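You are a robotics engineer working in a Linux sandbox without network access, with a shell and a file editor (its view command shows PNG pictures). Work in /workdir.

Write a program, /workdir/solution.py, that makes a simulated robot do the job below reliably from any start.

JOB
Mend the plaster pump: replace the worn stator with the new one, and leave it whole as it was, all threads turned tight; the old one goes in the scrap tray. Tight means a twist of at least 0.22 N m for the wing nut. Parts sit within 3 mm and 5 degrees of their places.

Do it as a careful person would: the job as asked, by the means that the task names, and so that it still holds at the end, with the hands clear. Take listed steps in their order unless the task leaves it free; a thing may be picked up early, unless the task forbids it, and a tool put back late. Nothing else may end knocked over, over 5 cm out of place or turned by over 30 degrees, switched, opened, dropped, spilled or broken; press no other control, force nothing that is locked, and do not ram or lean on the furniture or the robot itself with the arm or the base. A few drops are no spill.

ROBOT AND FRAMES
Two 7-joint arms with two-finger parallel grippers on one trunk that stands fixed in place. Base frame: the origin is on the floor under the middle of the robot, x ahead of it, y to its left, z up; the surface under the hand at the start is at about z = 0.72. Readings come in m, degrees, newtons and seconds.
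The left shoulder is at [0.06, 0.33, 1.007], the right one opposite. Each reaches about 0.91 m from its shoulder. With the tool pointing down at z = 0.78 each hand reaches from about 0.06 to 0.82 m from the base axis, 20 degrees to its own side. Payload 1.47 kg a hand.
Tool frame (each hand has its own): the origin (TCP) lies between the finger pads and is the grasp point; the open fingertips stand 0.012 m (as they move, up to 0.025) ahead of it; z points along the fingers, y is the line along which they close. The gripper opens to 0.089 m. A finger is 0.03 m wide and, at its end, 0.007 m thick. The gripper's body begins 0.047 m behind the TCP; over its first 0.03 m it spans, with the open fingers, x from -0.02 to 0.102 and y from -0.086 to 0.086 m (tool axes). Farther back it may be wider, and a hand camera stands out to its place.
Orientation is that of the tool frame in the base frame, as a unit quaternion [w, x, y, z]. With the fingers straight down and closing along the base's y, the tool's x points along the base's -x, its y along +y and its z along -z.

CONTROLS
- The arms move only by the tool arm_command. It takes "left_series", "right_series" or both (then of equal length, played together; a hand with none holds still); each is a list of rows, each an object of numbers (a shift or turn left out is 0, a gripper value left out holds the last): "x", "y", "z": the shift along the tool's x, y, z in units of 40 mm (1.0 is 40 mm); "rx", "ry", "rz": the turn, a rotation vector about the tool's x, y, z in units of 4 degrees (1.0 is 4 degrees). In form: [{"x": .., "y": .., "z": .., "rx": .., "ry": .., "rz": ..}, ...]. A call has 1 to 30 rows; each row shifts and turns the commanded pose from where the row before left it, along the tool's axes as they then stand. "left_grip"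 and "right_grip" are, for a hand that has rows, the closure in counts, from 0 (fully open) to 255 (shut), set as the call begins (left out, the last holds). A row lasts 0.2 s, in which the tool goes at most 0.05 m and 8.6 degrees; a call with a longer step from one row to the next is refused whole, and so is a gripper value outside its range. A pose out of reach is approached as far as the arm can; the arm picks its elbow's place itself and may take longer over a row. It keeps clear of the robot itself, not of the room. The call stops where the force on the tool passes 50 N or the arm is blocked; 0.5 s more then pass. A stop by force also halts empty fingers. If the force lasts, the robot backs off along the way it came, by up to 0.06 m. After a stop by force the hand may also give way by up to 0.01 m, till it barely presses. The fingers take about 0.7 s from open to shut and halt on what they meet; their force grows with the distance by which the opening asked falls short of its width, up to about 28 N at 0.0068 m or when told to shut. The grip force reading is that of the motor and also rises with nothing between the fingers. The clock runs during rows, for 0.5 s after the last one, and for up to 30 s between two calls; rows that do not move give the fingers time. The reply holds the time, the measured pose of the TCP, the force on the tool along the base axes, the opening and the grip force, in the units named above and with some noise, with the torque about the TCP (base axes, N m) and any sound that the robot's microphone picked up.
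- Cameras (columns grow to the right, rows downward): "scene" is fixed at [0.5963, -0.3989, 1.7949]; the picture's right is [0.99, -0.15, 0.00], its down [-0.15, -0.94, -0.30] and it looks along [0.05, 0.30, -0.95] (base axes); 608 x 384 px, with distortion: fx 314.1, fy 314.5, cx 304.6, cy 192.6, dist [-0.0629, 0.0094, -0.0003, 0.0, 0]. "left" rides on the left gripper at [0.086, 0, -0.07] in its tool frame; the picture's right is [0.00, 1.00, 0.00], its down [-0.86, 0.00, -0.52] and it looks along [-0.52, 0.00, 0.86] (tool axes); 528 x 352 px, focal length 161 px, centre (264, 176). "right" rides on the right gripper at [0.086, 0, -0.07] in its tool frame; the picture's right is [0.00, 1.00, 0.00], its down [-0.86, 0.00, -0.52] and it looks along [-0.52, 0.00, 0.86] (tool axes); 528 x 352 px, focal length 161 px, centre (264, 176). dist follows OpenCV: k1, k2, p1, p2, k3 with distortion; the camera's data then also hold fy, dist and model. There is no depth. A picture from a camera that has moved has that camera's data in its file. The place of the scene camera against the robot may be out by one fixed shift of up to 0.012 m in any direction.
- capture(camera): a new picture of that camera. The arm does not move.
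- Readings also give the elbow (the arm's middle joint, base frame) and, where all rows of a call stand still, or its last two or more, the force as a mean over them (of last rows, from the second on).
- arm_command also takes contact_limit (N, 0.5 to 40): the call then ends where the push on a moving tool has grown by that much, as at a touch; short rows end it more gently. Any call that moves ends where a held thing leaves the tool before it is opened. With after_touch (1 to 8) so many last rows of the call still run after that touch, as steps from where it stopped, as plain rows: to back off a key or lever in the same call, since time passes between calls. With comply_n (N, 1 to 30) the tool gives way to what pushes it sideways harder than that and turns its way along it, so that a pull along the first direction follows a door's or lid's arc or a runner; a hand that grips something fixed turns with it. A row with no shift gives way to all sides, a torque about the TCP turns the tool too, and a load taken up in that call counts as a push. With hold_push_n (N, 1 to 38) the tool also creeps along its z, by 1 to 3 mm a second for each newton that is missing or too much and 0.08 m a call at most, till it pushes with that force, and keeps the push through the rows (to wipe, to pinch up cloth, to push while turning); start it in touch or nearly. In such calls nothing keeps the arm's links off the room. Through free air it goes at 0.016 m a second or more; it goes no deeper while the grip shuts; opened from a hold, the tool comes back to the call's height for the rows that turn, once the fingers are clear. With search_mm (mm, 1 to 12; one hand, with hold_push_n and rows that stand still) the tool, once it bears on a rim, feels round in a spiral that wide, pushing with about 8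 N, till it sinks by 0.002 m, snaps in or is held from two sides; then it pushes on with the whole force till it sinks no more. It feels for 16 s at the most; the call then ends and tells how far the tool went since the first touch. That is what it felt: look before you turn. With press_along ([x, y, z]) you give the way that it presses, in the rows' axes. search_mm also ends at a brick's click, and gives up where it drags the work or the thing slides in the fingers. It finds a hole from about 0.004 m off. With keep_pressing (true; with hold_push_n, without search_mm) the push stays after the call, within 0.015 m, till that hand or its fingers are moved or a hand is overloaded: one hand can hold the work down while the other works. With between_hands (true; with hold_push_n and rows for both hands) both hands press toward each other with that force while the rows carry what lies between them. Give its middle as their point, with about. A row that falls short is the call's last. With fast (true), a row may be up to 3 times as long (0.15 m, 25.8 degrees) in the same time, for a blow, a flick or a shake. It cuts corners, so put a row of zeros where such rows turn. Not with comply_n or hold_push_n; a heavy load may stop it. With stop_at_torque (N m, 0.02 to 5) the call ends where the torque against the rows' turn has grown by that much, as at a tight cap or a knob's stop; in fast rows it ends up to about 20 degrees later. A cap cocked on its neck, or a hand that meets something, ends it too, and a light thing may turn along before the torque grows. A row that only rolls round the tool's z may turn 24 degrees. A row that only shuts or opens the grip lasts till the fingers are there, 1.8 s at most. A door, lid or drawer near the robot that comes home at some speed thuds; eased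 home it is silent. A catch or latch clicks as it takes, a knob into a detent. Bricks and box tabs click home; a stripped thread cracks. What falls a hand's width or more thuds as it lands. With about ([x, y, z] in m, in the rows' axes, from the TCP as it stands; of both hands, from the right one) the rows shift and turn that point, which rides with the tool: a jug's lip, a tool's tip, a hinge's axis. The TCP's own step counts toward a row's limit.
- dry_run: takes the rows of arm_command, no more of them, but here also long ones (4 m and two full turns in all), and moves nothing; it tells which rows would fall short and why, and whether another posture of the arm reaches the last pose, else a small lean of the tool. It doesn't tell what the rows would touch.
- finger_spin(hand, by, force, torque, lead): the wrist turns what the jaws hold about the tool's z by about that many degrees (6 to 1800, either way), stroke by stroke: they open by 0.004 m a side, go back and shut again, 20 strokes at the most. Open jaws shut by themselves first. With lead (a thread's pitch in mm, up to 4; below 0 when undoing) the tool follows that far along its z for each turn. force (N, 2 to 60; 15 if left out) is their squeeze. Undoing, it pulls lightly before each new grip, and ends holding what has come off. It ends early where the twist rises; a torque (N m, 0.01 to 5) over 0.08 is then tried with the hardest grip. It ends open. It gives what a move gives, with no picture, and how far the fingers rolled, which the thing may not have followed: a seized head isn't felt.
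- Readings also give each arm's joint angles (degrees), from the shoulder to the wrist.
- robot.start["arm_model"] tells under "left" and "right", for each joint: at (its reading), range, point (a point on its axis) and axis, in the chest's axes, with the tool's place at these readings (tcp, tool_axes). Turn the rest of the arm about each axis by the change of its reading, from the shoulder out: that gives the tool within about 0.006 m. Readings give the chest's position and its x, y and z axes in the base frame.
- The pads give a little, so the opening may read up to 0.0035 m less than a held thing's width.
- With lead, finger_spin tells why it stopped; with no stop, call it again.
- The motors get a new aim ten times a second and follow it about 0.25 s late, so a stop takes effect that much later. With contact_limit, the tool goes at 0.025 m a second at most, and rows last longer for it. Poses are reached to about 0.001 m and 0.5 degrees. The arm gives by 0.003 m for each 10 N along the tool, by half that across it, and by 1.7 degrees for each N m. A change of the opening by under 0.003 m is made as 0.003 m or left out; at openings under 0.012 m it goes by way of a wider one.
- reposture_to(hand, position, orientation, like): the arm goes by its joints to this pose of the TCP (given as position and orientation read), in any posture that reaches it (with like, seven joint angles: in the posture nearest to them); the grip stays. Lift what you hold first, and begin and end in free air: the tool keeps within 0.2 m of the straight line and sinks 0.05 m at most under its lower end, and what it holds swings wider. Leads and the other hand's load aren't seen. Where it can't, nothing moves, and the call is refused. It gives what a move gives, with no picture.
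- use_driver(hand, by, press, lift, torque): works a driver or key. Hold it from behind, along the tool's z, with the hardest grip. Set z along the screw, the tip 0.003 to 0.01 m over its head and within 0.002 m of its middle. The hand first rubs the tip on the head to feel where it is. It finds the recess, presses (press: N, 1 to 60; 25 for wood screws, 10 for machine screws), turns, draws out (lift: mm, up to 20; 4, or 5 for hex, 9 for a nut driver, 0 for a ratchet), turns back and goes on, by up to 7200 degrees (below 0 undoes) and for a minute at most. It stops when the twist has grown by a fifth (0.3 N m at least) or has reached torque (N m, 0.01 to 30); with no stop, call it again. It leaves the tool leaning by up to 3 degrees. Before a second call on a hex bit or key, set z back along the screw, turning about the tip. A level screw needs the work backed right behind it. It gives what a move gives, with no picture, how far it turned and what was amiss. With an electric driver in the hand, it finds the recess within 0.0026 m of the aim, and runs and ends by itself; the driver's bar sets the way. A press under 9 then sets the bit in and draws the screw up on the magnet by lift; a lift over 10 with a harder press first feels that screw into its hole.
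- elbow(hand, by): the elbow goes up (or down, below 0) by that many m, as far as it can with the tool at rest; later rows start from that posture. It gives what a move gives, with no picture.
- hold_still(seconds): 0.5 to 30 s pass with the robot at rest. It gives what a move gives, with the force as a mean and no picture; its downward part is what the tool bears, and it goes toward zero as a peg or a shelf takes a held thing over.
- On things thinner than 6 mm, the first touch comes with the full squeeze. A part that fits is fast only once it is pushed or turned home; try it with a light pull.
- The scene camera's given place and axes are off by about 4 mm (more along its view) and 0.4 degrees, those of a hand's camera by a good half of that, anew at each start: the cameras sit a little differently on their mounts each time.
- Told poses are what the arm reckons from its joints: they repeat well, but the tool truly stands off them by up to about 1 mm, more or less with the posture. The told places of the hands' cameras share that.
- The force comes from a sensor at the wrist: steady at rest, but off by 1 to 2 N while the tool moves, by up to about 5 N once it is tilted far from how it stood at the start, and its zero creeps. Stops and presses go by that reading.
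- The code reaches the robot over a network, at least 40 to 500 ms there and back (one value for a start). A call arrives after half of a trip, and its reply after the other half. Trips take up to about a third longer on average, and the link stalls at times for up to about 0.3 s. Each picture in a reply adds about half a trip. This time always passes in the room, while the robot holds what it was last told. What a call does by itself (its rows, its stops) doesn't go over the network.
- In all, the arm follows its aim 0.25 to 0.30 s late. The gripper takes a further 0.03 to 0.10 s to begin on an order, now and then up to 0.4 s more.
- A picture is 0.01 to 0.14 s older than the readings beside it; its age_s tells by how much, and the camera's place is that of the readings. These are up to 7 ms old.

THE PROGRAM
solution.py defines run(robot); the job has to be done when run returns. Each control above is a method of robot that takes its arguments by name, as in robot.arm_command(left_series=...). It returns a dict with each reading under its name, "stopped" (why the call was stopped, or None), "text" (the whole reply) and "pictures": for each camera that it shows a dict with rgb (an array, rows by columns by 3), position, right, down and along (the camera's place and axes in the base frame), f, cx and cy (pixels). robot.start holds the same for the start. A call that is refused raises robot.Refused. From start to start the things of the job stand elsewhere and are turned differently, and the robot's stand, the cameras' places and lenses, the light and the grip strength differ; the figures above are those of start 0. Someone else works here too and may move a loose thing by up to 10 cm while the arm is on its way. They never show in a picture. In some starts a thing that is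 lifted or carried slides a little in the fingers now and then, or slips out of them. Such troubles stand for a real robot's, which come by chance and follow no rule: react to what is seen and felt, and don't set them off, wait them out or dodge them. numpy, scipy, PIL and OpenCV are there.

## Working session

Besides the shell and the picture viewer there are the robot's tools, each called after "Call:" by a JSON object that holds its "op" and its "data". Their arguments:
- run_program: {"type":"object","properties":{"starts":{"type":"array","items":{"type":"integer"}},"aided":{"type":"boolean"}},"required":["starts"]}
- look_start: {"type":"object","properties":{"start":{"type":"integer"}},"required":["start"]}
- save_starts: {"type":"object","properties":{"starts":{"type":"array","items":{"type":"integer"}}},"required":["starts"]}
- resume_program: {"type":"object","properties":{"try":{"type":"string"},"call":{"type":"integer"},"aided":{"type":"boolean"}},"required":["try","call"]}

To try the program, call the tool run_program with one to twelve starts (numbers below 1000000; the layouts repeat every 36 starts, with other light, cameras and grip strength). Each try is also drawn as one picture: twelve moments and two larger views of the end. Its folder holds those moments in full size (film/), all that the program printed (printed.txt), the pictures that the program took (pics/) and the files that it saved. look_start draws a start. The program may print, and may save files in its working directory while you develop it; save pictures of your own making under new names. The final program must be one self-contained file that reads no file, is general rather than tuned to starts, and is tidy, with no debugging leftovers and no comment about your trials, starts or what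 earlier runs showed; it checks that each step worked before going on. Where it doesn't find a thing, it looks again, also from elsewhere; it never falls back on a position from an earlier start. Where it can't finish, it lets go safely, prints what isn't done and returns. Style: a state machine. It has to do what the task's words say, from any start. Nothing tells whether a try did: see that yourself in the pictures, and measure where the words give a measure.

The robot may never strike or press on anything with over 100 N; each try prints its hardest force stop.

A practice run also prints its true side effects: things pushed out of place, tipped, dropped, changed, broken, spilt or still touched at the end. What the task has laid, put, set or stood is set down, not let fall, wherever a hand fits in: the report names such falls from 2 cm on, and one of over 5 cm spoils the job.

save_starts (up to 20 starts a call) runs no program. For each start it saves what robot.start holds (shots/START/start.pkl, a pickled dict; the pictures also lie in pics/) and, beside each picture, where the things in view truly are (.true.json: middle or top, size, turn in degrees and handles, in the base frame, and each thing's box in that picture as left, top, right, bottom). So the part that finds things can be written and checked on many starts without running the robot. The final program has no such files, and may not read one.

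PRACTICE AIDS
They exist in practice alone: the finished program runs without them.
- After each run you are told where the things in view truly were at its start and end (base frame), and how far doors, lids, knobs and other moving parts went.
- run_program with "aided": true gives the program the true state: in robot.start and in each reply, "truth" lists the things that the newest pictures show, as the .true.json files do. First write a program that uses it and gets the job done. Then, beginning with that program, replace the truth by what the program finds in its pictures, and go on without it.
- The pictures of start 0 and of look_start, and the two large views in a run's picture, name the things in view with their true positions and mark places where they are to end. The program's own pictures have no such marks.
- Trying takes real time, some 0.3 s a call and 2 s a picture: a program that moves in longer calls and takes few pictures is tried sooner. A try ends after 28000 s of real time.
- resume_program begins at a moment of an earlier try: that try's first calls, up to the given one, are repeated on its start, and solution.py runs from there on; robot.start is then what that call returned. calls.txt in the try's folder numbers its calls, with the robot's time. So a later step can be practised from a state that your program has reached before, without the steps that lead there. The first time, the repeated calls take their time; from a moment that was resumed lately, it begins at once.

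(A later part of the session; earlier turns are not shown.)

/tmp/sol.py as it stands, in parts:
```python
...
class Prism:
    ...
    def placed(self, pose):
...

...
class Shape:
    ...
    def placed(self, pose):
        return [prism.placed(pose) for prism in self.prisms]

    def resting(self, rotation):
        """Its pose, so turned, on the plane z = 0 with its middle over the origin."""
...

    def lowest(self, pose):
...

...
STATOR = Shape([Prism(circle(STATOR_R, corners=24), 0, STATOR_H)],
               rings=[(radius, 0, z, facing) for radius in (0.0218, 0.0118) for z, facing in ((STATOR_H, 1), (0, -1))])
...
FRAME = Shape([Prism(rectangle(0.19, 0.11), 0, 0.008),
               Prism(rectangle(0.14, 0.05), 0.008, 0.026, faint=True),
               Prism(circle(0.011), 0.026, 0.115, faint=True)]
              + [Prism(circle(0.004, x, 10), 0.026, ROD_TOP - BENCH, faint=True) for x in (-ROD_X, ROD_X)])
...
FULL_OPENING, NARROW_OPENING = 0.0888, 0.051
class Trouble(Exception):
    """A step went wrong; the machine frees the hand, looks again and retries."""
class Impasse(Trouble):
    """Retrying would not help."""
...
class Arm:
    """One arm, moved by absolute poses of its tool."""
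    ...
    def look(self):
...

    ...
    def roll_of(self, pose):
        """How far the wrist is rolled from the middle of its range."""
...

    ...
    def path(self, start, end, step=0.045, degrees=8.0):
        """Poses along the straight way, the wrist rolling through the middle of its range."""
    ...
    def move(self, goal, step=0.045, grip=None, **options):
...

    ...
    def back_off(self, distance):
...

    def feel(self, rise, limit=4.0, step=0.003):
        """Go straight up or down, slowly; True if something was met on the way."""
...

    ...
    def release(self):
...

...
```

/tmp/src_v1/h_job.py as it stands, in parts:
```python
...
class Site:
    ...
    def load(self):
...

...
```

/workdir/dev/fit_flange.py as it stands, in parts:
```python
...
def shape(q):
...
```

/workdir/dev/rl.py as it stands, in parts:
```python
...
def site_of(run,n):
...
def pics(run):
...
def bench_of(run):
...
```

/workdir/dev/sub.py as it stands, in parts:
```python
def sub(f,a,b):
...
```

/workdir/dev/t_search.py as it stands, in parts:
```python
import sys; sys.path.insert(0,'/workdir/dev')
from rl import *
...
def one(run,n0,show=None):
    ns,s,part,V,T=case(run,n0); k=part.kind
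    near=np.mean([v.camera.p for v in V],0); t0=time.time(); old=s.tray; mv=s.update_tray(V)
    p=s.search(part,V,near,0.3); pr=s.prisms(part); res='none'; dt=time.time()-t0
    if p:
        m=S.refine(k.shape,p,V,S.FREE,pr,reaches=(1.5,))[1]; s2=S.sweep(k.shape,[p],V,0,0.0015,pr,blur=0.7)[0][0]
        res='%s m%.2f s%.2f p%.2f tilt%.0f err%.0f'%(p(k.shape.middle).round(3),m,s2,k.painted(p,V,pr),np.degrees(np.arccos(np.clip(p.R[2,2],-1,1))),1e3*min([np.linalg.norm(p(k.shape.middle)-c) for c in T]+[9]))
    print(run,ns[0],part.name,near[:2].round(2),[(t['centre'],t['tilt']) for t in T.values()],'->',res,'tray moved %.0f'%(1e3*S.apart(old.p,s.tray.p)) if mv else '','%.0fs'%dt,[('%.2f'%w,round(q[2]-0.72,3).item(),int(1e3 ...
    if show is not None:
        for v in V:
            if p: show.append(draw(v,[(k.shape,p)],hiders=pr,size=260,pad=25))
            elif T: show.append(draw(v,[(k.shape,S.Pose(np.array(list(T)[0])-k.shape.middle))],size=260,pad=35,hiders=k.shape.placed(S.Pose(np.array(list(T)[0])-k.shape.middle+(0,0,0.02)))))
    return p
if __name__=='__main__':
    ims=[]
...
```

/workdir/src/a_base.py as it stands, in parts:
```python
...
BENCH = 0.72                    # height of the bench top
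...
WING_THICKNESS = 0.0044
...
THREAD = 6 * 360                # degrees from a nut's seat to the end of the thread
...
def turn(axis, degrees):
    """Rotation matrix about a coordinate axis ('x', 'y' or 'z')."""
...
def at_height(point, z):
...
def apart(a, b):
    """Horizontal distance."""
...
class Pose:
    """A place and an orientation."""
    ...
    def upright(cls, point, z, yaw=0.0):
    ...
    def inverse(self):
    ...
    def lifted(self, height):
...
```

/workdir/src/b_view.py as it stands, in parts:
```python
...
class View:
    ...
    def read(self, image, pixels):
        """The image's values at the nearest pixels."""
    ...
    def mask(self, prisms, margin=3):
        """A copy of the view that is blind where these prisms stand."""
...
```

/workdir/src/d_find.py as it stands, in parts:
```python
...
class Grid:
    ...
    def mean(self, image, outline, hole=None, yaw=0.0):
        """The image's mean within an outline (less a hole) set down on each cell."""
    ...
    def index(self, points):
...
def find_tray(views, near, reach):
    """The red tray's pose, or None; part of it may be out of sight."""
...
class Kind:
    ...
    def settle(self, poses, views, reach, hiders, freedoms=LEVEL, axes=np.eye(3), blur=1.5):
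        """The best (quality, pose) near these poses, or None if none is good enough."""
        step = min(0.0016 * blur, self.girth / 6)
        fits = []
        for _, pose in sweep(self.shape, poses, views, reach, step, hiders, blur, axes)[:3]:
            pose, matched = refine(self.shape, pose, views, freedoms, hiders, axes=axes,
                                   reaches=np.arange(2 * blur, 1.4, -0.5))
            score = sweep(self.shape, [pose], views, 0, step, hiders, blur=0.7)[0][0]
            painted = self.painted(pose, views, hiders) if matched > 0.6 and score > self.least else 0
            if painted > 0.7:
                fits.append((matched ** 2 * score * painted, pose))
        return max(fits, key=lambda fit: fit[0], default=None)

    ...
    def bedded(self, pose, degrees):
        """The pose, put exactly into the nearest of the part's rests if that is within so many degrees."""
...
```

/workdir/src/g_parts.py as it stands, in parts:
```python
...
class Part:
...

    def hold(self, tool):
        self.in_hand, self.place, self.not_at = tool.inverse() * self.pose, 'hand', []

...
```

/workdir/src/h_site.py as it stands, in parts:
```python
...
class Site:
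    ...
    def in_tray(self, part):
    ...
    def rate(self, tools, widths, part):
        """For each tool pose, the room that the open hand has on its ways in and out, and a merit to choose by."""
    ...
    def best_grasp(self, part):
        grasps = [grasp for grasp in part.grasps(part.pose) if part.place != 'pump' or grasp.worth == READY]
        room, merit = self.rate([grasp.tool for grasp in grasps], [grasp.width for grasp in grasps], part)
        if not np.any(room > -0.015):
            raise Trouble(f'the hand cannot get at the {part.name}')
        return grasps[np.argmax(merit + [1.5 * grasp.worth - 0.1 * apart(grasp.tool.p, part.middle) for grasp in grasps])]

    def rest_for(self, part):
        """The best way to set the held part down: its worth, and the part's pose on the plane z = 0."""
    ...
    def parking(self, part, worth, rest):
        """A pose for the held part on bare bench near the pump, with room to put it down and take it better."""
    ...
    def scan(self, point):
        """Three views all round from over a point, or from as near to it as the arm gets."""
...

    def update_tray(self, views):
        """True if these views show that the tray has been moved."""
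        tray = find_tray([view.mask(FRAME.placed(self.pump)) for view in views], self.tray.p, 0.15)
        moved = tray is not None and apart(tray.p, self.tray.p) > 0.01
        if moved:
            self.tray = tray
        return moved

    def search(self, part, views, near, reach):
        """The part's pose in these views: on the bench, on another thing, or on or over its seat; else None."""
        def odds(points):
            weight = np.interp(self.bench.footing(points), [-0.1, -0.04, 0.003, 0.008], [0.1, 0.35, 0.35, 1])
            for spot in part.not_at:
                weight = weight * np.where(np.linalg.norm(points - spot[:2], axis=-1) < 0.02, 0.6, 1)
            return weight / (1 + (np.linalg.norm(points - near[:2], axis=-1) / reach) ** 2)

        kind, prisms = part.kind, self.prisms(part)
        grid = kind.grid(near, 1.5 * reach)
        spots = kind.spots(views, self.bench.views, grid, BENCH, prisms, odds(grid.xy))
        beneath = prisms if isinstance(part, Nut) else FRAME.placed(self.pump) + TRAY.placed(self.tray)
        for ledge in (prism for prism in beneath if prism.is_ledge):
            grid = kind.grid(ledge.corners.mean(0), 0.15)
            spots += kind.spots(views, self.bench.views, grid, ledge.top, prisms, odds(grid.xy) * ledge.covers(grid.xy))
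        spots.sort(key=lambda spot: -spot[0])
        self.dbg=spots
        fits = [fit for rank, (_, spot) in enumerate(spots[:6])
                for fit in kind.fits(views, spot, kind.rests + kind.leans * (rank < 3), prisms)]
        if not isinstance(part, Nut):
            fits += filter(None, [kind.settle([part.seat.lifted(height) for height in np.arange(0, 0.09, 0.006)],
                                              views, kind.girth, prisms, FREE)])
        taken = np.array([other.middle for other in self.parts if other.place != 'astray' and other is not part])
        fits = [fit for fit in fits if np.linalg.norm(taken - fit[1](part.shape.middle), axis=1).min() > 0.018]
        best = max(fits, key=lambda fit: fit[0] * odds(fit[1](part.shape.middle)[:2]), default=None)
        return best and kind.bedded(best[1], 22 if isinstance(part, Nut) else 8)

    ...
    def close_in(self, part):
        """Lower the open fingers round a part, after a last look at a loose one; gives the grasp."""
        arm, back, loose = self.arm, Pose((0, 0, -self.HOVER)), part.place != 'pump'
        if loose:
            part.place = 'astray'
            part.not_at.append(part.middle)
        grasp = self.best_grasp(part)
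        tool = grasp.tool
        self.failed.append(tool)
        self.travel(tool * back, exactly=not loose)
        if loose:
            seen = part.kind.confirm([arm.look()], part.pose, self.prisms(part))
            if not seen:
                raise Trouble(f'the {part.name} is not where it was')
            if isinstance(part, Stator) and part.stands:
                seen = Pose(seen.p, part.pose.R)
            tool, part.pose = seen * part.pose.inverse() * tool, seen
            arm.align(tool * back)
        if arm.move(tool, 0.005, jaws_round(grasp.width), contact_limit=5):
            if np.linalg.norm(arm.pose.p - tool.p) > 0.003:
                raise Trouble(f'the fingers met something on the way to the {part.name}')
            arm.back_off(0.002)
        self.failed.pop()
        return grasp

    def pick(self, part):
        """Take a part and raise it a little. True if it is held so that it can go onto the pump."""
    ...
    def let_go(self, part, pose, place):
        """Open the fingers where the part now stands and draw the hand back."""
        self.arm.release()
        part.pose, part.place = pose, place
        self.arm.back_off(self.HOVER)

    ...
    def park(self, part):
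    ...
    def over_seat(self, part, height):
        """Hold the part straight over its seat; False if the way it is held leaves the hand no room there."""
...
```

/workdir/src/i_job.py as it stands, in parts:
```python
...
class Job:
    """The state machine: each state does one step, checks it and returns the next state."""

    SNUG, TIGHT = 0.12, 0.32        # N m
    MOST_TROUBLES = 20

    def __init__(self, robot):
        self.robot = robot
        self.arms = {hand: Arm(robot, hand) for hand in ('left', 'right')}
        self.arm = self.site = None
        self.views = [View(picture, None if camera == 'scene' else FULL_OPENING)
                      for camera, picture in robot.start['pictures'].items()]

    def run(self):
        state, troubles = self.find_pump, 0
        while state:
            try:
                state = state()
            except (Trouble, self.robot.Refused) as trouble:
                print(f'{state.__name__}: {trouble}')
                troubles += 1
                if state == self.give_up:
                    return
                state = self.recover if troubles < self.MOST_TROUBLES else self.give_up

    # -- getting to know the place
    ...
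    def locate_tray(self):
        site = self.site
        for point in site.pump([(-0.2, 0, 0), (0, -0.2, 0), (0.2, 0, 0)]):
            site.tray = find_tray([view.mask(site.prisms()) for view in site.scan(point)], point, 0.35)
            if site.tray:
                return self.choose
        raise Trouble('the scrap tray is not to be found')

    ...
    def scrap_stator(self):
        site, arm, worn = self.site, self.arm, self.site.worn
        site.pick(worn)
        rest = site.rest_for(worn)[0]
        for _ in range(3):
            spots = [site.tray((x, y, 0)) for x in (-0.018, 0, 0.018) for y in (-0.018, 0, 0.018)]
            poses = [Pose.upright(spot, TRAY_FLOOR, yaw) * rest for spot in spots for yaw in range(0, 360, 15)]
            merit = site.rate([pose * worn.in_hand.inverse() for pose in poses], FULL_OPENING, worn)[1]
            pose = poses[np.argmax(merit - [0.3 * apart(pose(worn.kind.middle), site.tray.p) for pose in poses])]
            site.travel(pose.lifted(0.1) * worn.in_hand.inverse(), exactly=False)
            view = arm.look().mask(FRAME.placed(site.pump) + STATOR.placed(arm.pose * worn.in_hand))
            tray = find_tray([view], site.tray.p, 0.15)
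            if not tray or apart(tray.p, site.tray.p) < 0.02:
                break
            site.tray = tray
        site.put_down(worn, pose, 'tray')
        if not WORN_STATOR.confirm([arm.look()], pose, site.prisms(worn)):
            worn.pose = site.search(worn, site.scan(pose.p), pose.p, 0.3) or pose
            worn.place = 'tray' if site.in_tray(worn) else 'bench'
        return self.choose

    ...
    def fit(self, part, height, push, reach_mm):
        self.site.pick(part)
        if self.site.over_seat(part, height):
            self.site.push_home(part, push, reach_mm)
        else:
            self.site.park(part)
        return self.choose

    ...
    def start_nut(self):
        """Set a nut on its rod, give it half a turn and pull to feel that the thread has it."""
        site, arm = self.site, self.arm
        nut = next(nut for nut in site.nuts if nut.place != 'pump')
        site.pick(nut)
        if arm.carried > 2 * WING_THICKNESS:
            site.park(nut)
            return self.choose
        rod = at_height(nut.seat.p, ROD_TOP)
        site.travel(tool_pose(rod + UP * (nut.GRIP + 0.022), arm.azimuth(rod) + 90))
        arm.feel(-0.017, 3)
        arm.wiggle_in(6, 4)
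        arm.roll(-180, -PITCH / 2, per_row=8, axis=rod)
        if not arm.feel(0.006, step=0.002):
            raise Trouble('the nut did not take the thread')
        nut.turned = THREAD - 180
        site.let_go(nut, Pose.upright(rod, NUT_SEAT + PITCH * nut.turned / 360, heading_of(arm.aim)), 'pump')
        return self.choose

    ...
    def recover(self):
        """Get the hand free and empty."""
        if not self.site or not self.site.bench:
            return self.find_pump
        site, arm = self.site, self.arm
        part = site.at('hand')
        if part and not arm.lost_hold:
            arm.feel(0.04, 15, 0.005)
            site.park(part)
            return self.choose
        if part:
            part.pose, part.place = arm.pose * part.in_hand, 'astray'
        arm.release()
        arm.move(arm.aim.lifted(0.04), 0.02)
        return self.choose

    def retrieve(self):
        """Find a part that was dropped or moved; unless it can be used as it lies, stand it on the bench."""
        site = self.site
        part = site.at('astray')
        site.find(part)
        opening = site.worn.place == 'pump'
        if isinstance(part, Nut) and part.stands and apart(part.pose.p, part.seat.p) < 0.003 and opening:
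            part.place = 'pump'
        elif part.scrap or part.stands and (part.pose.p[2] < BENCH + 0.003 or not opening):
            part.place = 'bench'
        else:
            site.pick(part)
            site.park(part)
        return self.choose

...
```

```bash
cd /workdir; python3 - <<'E'
import sys; sys.path.insert(0,'/workdir/dev')
from sub import sub
sub('d_find.py','''if painted > 0.7:''','''if painted > 0.6:''')
sub('h_site.py','''        self.dbg=spots
''','')
sub('h_site.py','> 0.01\n        if moved','> 0.013\n        if moved')
sub('h_site.py','''        return abs(body[body[:, 2] < 0.03, :2]).max(initial=0) < 0.085 and body[:, 2].min() < 0.012 \\
            and abs(body[:, :2].mean(0)).max() < 0.058
''','''        return abs(body[:, :2]).max() < 0.084 and body[:, 2].min() < 0.012
''')
sub('h_site.py','''        if not np.any(room > -0.015):
''','''        if not np.any(room > -0.015):
            part.doubt()
''')
sub('h_site.py','''        if loose:
            part.place = 'astray'
            part.not_at.append(part.middle)
        grasp''','''        grasp''')
sub('h_site.py','''        if loose:
            seen =''','''        if loose:
            part.doubt()
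            seen =''')
sub('g_parts.py','''    def hold(self, tool):
        self.in_hand,''','''    def doubt(self):
        """Unless it gets into the hand now, a loose part has to be looked for again."""
        if self.place != 'pump':
            self.place = 'astray'
            self.not_at.append(self.middle)

    def hold(self, tool):
        self.in_hand,''')
sub('i_job.py','''                state = self.recover if troubles < self.MOST_TROUBLES else self.give_up
''','''                state = self.give_up if isinstance(trouble, Impasse) or troubles > self.MOST_TROUBLES else self.recover
''')
sub('i_job.py','MOST_TROUBLES = 20','MOST_TROUBLES = 15')
sub('i_job.py',"raise Trouble('the scrap tray is not","raise Impasse('the scrap tray is not")
sub('i_job.py','site.rest_for(worn)[0]','site.rest_for(worn)[1]')
sub('i_job.py','for pose in poses], FULL_OPENING, worn)[1]','for pose in poses], arm.opening, worn)[1]')
sub('i_job.py','pose(worn.kind.middle)','pose(STATOR.middle)')
sub('i_job.py','''            view = arm.look().mask(FRAME.placed(site.pump) + STATOR.placed(arm.pose * worn.in_hand))
            tray = find_tray([view], site.tray.p, 0.15)
            if not tray or apart(tray.p, site.tray.p) < 0.02:
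                break
            site.tray = tray
''','''            if not site.update_tray([arm.look().mask(STATOR.placed(arm.pose * worn.in_hand))], 0.02):
                break
''')
sub('h_site.py','''    def update_tray(self, views):
        """True if these views show that the tray has been moved."""''','''    def update_tray(self, views, least=0.01):
        """True if these views show that the tray has been moved."""''')
sub('h_site.py','> 0.013\n        if moved','> least\n        if moved')
sub('i_job.py','''            worn.pose = site.search(worn, site.scan(pose.p), pose.p, 0.3) or pose
''','''            worn.pose = site.search(worn, site.scan(pose.p), pose.p, 0.2) or pose
''')
sub('i_job.py','''        self.site.pick(part)
        if self.site.over_seat(part, height):''','''        if self.site.pick(part) and self.site.over_seat(part, height):''')
sub('i_job.py','''        site.pick(nut)
        if arm.carried > 2 * WING_THICKNESS:
''','''        if not site.pick(nut):
''')
sub('i_job.py','''        if part and not arm.lost_hold:
            arm.feel(0.04, 15, 0.005)
            site.park(part)
            return self.choose
        if part:
            part.pose, part.place = arm.pose * part.in_hand, 'astray'
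        arm.release()
        arm.move(arm.aim.lifted(0.04), 0.02)
        return self.choose
''','''        rise = float(np.clip(0.97 - arm.aim.p[2], 0, 0.04))
        if part and not arm.lost_hold and not arm.feel(rise, 15, 0.005):
            site.park(part)
            return self.choose
        if part:
            part.pose, part.place = arm.pose * part.in_hand, 'astray'
        arm.release()
        arm.back_off(rise)
        return self.choose
''')
sub('i_job.py','''        if isinstance(part, Nut) and part.stands and apart(part.pose.p, part.seat.p) < 0.003 and opening:
            part.place = 'pump'
        elif part.scrap or part.stands and (part.pose.p[2] < BENCH + 0.003 or not opening):
            part.place = 'bench'
''','''        on_rod = part in site.nuts and part.stands and apart(part.pose.p, part.seat.p) < 0.003
        if on_rod and (opening or part.turned < THREAD):
            part.place = 'pump'
        elif part is site.worn:
            part.place = 'tray' if site.in_tray(part) else 'bench'
        elif part.stands and (part.shape.lowest(part.pose) < BENCH + 0.003 or not opening):
            part.place = 'bench'
''')
sub('i_job.py','''        arm.release()
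        arm.move(Pose(at_height(arm.aim.p, 1.0), arm.aim.R), 0.02)
''','''        arm.release()
        arm.feel(max(0.0, 0.98 - arm.aim.p[2]), 10, 0.005)
''')
s=open('/workdir/dev/t_search.py').read().replace("s.dbg[:6]","[]"); open('/workdir/dev/t_search.py','w').write(s)
E
cat > dev/t_plan.py <<'E'
from t_search import *
import copy
def mk(run,n):
    s=site_of(run,n); s.bench=bench_of(run)
    class R: pass
    r=R(); r.start=pickle.load(open(f'/workdir/runs/{run}/start.pkl','rb')); s.arm=S.Arm(r,'left' if s.pump.p[1]>0 else 'right'); return s
def do(s,part,tag='',steps=4):
    for _ in range(steps):
        t0=time.time(); s.failed=[]
        try: g=s.best_grasp(part)
        except S.Trouble as e: print(tag,part.name,e); return
        room=s.rate([g.tool],[g.width],part)[0][0]; ih=g.tool.inverse()*part.pose
        txt='%s %s tilt %.0f: w %.3f worth %.2f lean %.0f roll %.0f room %.0f tcp %s'%(tag,part.name,np.degrees(np.arccos(np.clip(part.pose.R[2,2],-1,1))),g.width,g.worth,g.tool.lean,s.arm.roll_of(g.tool),room*1e3,(ih.inverse().p*1e3).round().astype(int))
        if g.worth==S.READY and _>0: print(txt,'%.1fs'%(time.time()-t0)); return
        part.hold(g.tool); s.arm.opening=g.width; w,rest=s.rest_for(part)
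        try: p=s.parking(part,w,rest)
        except S.Trouble as e: print(txt,e); return
        tool=p*part.in_hand.inverse()
        print(txt,'-> %.2f at'%w,np.round(s.pump.inverse()(p.p),2)[:2],'tilt %.0f lean %.0f side %.0f roll %.0f %.1fs'%(np.degrees(np.arccos(np.clip(p.R[2,2],-1,1))),tool.lean,np.degrees(np.arcsin(tool.R[2,1])),s.arm.roll_of(tool),time.time()-t0),flush=True)
        part.pose=part.kind.bedded(p,45); part.place='bench'
        if g.worth==S.READY: return
if __name__=='__main__':
    for run in sys.argv[1:]:
        s=mk(run,[n for n,w in pics(run) if not w.startswith(('find_pump','survey'))][0])
        for part in s.nuts+[s.flange,s.worn]: part.place='pump'; part.pose=part.seat if part not in s.nuts else part.seat*S.Pose((0,0,0),S.turn('z',40))
        for part in s.nuts+[s.flange,s.worn,s.new]: do(s,part,'nominal')
        s.worn.place='astray'
        for part,rots in ((s.nuts[0],[S.turn('x',90),S.turn('x',180)]),(s.flange,[S.turn('x',111),S.turn('x',180)]),(s.new,[S.turn('y',90)]),(s.worn,[S.turn('y',90)])):
            for rot in rots:
                for yaw in (0,100,220):
                    s2=copy.deepcopy(s); p2=s2.parts[s.parts.index(part)]
                    p2.pose=S.Pose.upright(part.middle,0.72,yaw)*part.shape.resting(rot); p2.place='astray'; do(s2,p2,'y%d'%yaw,1 if part is s.worn else 4)
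E
cd dev; export OMP_NUM_THREADS=1 OPENBLAS_NUM_THREADS=1; python3 t_plan.py 019_start13 > /tmp/o1.txt 2>&1 & cd /workdir/dev;  python3 t_plan.py 019_start15 > /tmp/o2.txt 2>&1; wait; cat /tmp/o1.txt; echo; cat /tmp/o2.txt
```

```text
nominal wing nut tilt 0: w 0.004 worth 0.04 lean 0 roll -28 room 19 tcp [ 0  0 38] -> 0.03 at [ 0.05 -0.12] tilt 0 lean 0 side 0 roll -97 0.9s
nominal wing nut tilt 0: w 0.004 worth 0.04 lean 0 roll -18 room 19 tcp [ 0  0 38] -> 0.03 at [-0.02 -0.17] tilt 0 lean 0 side 0 roll 20 0.8s
nominal flange tilt 0: w 0.062 worth 0.04 lean 0 roll -63 room 25 tcp [ 0  0 23] -> 0.03 at [ 0.12 -0.17] tilt 0 lean 0 side -0 roll 2 0.5s
nominal worn stator tilt 0: w 0.050 worth 0.04 lean 15 roll -48 room 21 tcp [ 0  0 85] -> 0.03 at [-0.13 -0.2 ] tilt 0 lean 15 side -0 roll -5 0.7s
nominal new stator tilt 0: w 0.050 worth 0.04 lean 15 roll -3 room 23 tcp [ 0  0 85] -> 0.03 at [-0.23  0.1 ] tilt 0 lean 15 side -0 roll -9 0.6s
y0 wing nut tilt 90: w 0.039 worth 0.03 lean 0 roll -96 room 20 tcp [ 0 19 16] -> 0.03 at [-0.12 -0.2 ] tilt 25 lean 65 side 0 roll 102 0.4s
y0 wing nut tilt 0: w 0.004 worth 0.04 lean 0 roll 10 room 40 tcp [ 0  0 38] 0.0s
y100 wing nut tilt 90: w 0.023 worth 0.01 lean 0 roll -87 room 21 tcp [ 0 20 11] -> 0.01 at [ 0.05 -0.11] tilt 90 lean 0 side 0 roll 143 0.7s
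y100 wing nut tilt 90: w 0.039 worth 0.03 lean 0 roll -126 room 20 tcp [ 0 19 16] -> 0.03 at [-0.12 -0.2 ] tilt 25 lean 65 side -0 roll 102 0.4s
y100 wing nut tilt 0: w 0.004 worth 0.04 lean 0 roll 10 room 40 tcp [ 0  0 38] 0.0s
y220 wing nut tilt 90: w 0.039 worth 0.03 lean 0 roll 123 room 23 tcp [ 0 19 16] -> 0.03 at [-0.12 -0.2 ] tilt 25 lean 65 side -0 roll 102 0.4s
y220 wing nut tilt 0: w 0.004 worth 0.04 lean 0 roll 10 room 40 tcp [ 0  0 38] 0.0s
y0 wing nut tilt 180: w 0.039 worth 0.00 lean 0 roll -97 room 19 tcp [ 0  0 -3] -> 0.00 at [ 0.05 -0.13] tilt 175 lean 5 side 0 roll -37 0.7s
y0 wing nut tilt 180: w 0.039 worth 0.01 lean 45 roll -37 room 22 tcp [ 0 -7 -6] -> 0.01 at [-0.08 -0.12] tilt 130 lean 5 side -0 roll 100 0.8s
y0 wing nut tilt 90: w 0.039 worth 0.03 lean 0 roll -78 room 34 tcp [  0 -19  16] -> 0.03 at [-0.12 -0.2 ] tilt 25 lean 65 side -0 roll 102 0.5s
y0 wing nut tilt 0: w 0.004 worth 0.04 lean 0 roll 10 room 40 tcp [ 0  0 38] 0.0s
y100 wing nut tilt 180: w 0.039 worth 0.01 lean 45 roll 3 room 19 tcp [ 0 -7 -6] -> 0.01 at [-0.08 -0.12] tilt 130 lean 5 side 0 roll 100 0.7s
y100 wing nut tilt 90: w 0.039 worth 0.03 lean 0 roll -78 room 34 tcp [  0 -19  16] -> 0.03 at [-0.12 -0.2 ] tilt 25 lean 65 side -0 roll 102 0.5s
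y100 wing nut tilt 0: w 0.004 worth 0.04 lean 0 roll 10 room 40 tcp [ 0  0 38] 0.0s
y220 wing nut tilt 180: w 0.039 worth 0.01 lean 45 roll -57 room 22 tcp [ 0  7 -6] -> 0.01 at [-0.08 -0.12] tilt 130 lean 5 side -0 roll 100 0.8s
y220 wing nut tilt 90: w 0.039 worth 0.03 lean 0 roll -78 room 34 tcp [ 0 19 16] -> 0.03 at [-0.12 -0.2 ] tilt 25 lean 65 side 0 roll 102 0.5s
y220 wing nut tilt 0: w 0.004 worth 0.04 lean 0 roll 10 room 40 tcp [ 0  0 38] 0.0s
y0 flange tilt 111: w 0.032 worth 0.03 lean 15 roll -86 room 14 tcp [ 0 12 43] -> 0.03 at [ 0.14 -0.17] tilt 31 lean 65 side 0 roll -56 0.4s
y0 flange tilt 0: w 0.062 worth 0.04 lean 0 roll 34 room 35 tcp [ 0  0 23] 0.1s
y100 flange tilt 111: w 0.032 worth 0.03 lean 15 roll 12 room 36 tcp [ 0 12 43] -> 0.03 at [ 0.14 -0.17] tilt 31 lean 65 side -0 roll -56 0.4s
y100 flange tilt 0: w 0.062 worth 0.04 lean 0 roll 34 room 35 tcp [ 0  0 23] 0.1s
y220 flange tilt 111: w 0.032 worth 0.03 lean 15 roll 131 room 24 tcp [ 0 12 43] -> 0.03 at [ 0.14 -0.17] tilt 31 lean 65 side 0 roll -56 0.4s
y220 flange tilt 0: w 0.062 worth 0.04 lean 0 roll 34 room 35 tcp [ 0  0 23] 0.1s
y0 flange tilt 180: w 0.062 worth 0.01 lean 0 roll 2 room 37 tcp [ 0  0 -5] -> 0.01 at [ 0.16 -0.16] tilt 140 lean 40 side 40 roll 4 0.5s
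y0 flange tilt 111: w 0.032 worth 0.03 lean 15 roll -83 room 14 tcp [ 0 12 43] -> 0.03 at [ 0.14 -0.17] tilt 31 lean 65 side -0 roll -56 0.4s
y0 flange tilt 0: w 0.062 worth 0.04 lean 0 roll 34 room 35 tcp [ 0  0 23] 0.1s
y100 flange tilt 180: w 0.062 worth 0.01 lean 0 roll -78 room 40 tcp [ 0  0 -5] -> 0.01 at [ 0.14 -0.18] tilt 140 lean 40 side -40 roll 34 0.5s
y100 flange tilt 111: w 0.032 worth 0.03 lean 15 roll 121 room 24 tcp [ 0 12 43] -> 0.03 at [ 0.14 -0.17] tilt 31 lean 65 side 0 roll -56 0.4s
y100 flange tilt 0: w 0.062 worth 0.04 lean 0 roll 34 room 35 tcp [ 0  0 23] 0.1s
y220 flange tilt 180: w 0.062 worth 0.01 lean 0 roll 42 room 39 tcp [ 0  0 -5] -> 0.01 at [ 0.14 -0.18] tilt 140 lean 40 side -40 roll 34 0.5s
y220 flange tilt 111: w 0.032 worth 0.03 lean 15 roll 121 room 24 tcp [ 0 12 43] -> 0.03 at [ 0.14 -0.17] tilt 31 lean 65 side 0 roll -56 0.4s
y220 flange tilt 0: w 0.062 worth 0.04 lean 0 roll 34 room 35 tcp [ 0  0 23] 0.1s
y0 new stator tilt 90: w 0.050 worth 0.03 lean 33 roll -41 room 10 tcp [-9 -1 23] -> 0.03 at [-0.1  -0.22] tilt 0 lean 60 side -0 roll -59 0.5s
y0 new stator tilt 0: w 0.050 worth 0.04 lean 0 roll -0 room 40 tcp [ 0  0 85] 0.2s
y100 new stator tilt 90: w 0.050 worth 0.03 lean 33 roll 63 room 12 tcp [-9 -1 23] -> 0.03 at [-0.1  -0.22] tilt 0 lean 60 side 0 roll -59 0.5s
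y100 new stator tilt 0: w 0.050 worth 0.04 lean 0 roll -0 room 40 tcp [ 0  0 85] 0.2s
y220 new stator tilt 90: w 0.050 worth 0.03 lean 30 roll 1 room 21 tcp [-4  0 77] -> 0.03 at [-0.1 -0.2] tilt 0 lean 60 side 0 roll -76 0.5s
y220 new stator tilt 0: w 0.050 worth 0.04 lean 0 roll -2 room 40 tcp [ 0  0 85] 0.2s
y0 worn stator tilt 90: w 0.050 worth 0.03 lean 0 roll -20 room 21 tcp [ 0  0 50] -> 0.03 at [-0.1  -0.21] tilt 90 lean 0 side -0 roll 128 0.6s
y100 worn stator tilt 90: w 0.050 worth 0.03 lean 0 roll 80 room 25 tcp [ 0  0 50] -> 0.03 at [-0.1  -0.21] tilt 90 lean 0 side -0 roll 128 0.6s
y220 worn stator tilt 90: w 0.050 worth 0.03 lean 0 roll 20 room 30 tcp [ 0  0 50] -> 0.03 at [-0.1  -0.21] tilt 90 lean 0 side 0 roll -52 0.6s

nominal wing nut tilt 0: w 0.004 worth 0.04 lean 0 roll 29 room 19 tcp [ 0  0 38] -> 0.03 at [ 0.   -0.12] tilt 0 lean 0 side 0 roll -56 0.9s
nominal wing nut tilt 0: w 0.004 worth 0.04 lean 0 roll 31 room 19 tcp [ 0  0 38] -> 0.03 at [0.08 0.13] tilt 0 lean 0 side 0 roll 10 0.8s
nominal flange tilt 0: w 0.062 worth 0.04 lean 0 roll -10 room 25 tcp [ 0  0 23] -> 0.03 at [ 0.13 -0.17] tilt 0 lean 0 side 0 roll 8 0.5s
nominal worn stator tilt 0: w 0.050 worth 0.04 lean 15 roll 5 room 21 tcp [ 0  0 85] -> 0.03 at [-0.05 -0.2 ] tilt 0 lean 15 side -0 roll -1 0.8s
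nominal new stator tilt 0: w 0.050 worth 0.04 lean 0 roll -6 room 22 tcp [ 0  0 85] -> 0.03 at [ 0.15 -0.02] tilt 0 lean 0 side 0 roll -5 0.7s
y0 wing nut tilt 90: w 0.039 worth 0.03 lean 0 roll -85 room 21 tcp [ 0 19 16] -> 0.03 at [-0.02 -0.22] tilt 25 lean 65 side 0 roll -76 0.5s
y0 wing nut tilt 0: w 0.004 worth 0.04 lean 0 roll 16 room 33 tcp [ 0  0 38] 0.0s
y100 wing nut tilt 90: w 0.039 worth 0.03 lean 0 roll 14 room 20 tcp [ 0 19 15] -> 0.03 at [-0.02 -0.22] tilt 25 lean 65 side -0 roll -76 0.5s
y100 wing nut tilt 0: w 0.004 worth 0.04 lean 0 roll 16 room 33 tcp [ 0  0 38] 0.0s
y220 wing nut tilt 90: w 0.039 worth 0.01 lean 0 roll -46 room 20 tcp [ 0 19 16] -> 0.01 at [ 0.01 -0.13] tilt 90 lean 0 side 0 roll 4 0.7s
y220 wing nut tilt 90: w 0.039 worth 0.03 lean 45 roll 4 room 15 tcp [ 0 20 22] -> 0.03 at [-0.03 -0.13] tilt 15 lean 30 side 0 roll -83 0.6s
y220 wing nut tilt 0: w 0.004 worth 0.04 lean 0 roll 5 room 28 tcp [ 0  0 38] 0.0s
y0 wing nut tilt 180: w 0.017 worth 0.00 lean 0 roll 4 room 25 tcp [  0   0 -13] -> 0.00 at [-0.05 -0.12] tilt 160 lean 20 side 20 roll -56 0.7s
y0 wing nut tilt 180: w 0.017 worth 0.00 lean 0 roll -55 room 32 tcp [  0   0 -13] -> 0.00 at [-0.03 -0.1 ] tilt 160 lean 20 side -20 roll 3 0.7s
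y0 wing nut tilt 180: w 0.039 worth 0.00 lean 0 roll -88 room 36 tcp [ 0  0 -3] -> 0.00 at [-0.02 -0.13] tilt 175 lean 5 side -0 roll 5 0.7s
y0 wing nut tilt 180: w 0.039 worth 0.01 lean 45 roll 5 room 15 tcp [ 0 -7 -6] -> 0.01 at [-0.02 -0.13] tilt 130 lean 5 side -0 roll 5 0.7s
y100 wing nut tilt 180: w 0.039 worth 0.01 lean 45 roll 15 room 20 tcp [ 0 -7 -6] -> 0.01 at [-0.02 -0.13] tilt 130 lean 5 side 0 roll 5 0.7s
y100 wing nut tilt 90: w 0.039 worth 0.03 lean 45 roll 5 room 15 tcp [  0 -20  22] -> 0.03 at [-0.03 -0.13] tilt 15 lean 30 side -0 roll -83 0.7s
y100 wing nut tilt 0: w 0.004 worth 0.04 lean 0 roll 5 room 28 tcp [ 0  0 38] 0.0s
y220 wing nut tilt 180: w 0.039 worth 0.00 lean 0 roll -46 room 19 tcp [ 0  0 -3] -> 0.00 at [-0.02 -0.13] tilt 175 lean 5 side -0 roll 5 0.7s
y220 wing nut tilt 180: w 0.039 worth 0.01 lean 45 roll 5 room 15 tcp [ 0  7 -6] -> 0.01 at [-0.02 -0.13] tilt 130 lean 5 side 0 roll 5 0.7s
y220 wing nut tilt 90: w 0.039 worth 0.03 lean 45 roll 5 room 15 tcp [ 0 20 22] -> 0.03 at [-0.03 -0.13] tilt 15 lean 30 side 0 roll -83 0.7s
y220 wing nut tilt 0: w 0.004 worth 0.04 lean 0 roll 5 room 28 tcp [ 0  0 38] 0.0s
y0 flange tilt 111: w 0.032 worth 0.03 lean 15 roll -80 room 29 tcp [ 0 12 43] -> 0.03 at [ 0.08 -0.21] tilt 31 lean 65 side 0 roll -77 0.4s
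y0 flange tilt 0: w 0.062 worth 0.04 lean 0 roll 13 room 37 tcp [ 0  0 23] 0.1s
y100 flange tilt 111: w 0.032 worth 0.01 lean 0 roll 18 room 33 tcp [ 0 12 40] -> 0.01 at [ 0.09 -0.15] tilt 111 lean 0 side 0 roll -51 0.5s
y100 flange tilt 111: w 0.032 worth 0.03 lean 15 roll -50 room 14 tcp [ 0 12 43] -> 0.03 at [ 0.08 -0.21] tilt 31 lean 65 side 0 roll -77 0.4s
y100 flange tilt 0: w 0.062 worth 0.04 lean 0 roll 13 room 37 tcp [ 0  0 23] 0.1s
y220 flange tilt 111: w 0.032 worth 0.03 lean 47 roll -37 room 28 tcp [ 4 14 41] -> 0.03 at [-0.07 -0.18] tilt 22 lean 45 side -0 roll -3 0.4s
y220 flange tilt 0: w 0.062 worth 0.04 lean 15 roll -78 room 16 tcp [ 5  0 25] 0.1s
y0 flange tilt 180: w 0.062 worth 0.01 lean 0 roll 8 room 39 tcp [ 0  0 -5] -> 0.01 at [ 0.06 -0.17] tilt 140 lean 40 side 40 roll 99 0.5s
y0 flange tilt 111: w 0.032 worth 0.03 lean 15 roll 8 room 39 tcp [ 0 12 43] -> 0.03 at [ 0.08 -0.21] tilt 31 lean 65 side 0 roll -77 0.4s
y0 flange tilt 0: w 0.062 worth 0.04 lean 0 roll 13 room 37 tcp [ 0  0 23] 0.1s
y100 flange tilt 180: w 0.062 worth 0.01 lean 0 roll -72 room 40 tcp [ 0  0 -5] -> 0.01 at [ 0.06 -0.14] tilt 140 lean 40 side -40 roll 36 0.5s
y100 flange tilt 111: w 0.032 worth 0.03 lean 47 roll -52 room 5 tcp [ 4 14 41] -> 0.03 at [-0.07 -0.18] tilt 22 lean 45 side -0 roll -3 0.4s
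y100 flange tilt 0: w 0.062 worth 0.04 lean 15 roll -78 room 16 tcp [ 5  0 25] 0.1s
y220 flange tilt 180: w 0.062 worth 0.01 lean 0 roll -132 room 40 tcp [ 0  0 -5] -> 0.01 at [ 0.06 -0.17] tilt 140 lean 40 side 40 roll 99 0.5s
y220 flange tilt 111: w 0.032 worth 0.03 lean 15 roll 8 room 39 tcp [ 0 12 43] -> 0.03 at [ 0.08 -0.21] tilt 31 lean 65 side 0 roll -77 0.4s
y220 flange tilt 0: w 0.062 worth 0.04 lean 0 roll 13 room 37 tcp [ 0  0 23] 0.1s
y0 new stator tilt 90: w 0.050 worth 0.03 lean 33 roll -5 room 4 tcp [-9 -1 23] -> 0.03 at [-0.1  -0.22] tilt 0 lean 60 side -0 roll 63 0.5s
y0 new stator tilt 0: w 0.050 worth 0.04 lean 0 roll 4 room 32 tcp [ 0  0 85] 0.2s
y100 new stator tilt 90: w 0.050 worth 0.03 lean 47 roll 97 room 16 tcp [-9  2 21] -> 0.03 at [-0.05 -0.2 ] tilt 0 lean 45 side 0 roll -1 0.7s
y100 new stator tilt 0: w 0.050 worth 0.04 lean 0 roll -1 room 40 tcp [ 0  0 85] 0.2s
y220 new stator tilt 90: w 0.050 worth 0.03 lean 30 roll 36 room 4 tcp [-4  0 77] -> 0.03 at [-0.07 -0.22] tilt 0 lean 60 side 0 roll 77 0.5s
y220 new stator tilt 0: w 0.050 worth 0.04 lean 0 roll 3 room 32 tcp [ 0  0 85] 0.2s
y0 worn stator tilt 90: w 0.050 worth 0.03 lean 0 roll 14 room 34 tcp [ 0  0 50] -> 0.03 at [-0.1  -0.22] tilt 90 lean 0 side -0 roll 17 0.5s
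y100 worn stator tilt 90: w 0.050 worth 0.03 lean 0 roll -66 room 31 tcp [ 0  0 50] -> 0.03 at [-0.   -0.23] tilt 90 lean 0 side 0 roll 17 0.5s
y220 worn stator tilt 90: w 0.050 worth 0.03 lean 0 roll 54 room 21 tcp [ 0  0 50] -> 0.03 at [-0.   -0.23] tilt 90 lean 0 side 0 roll 17 0.5s
```

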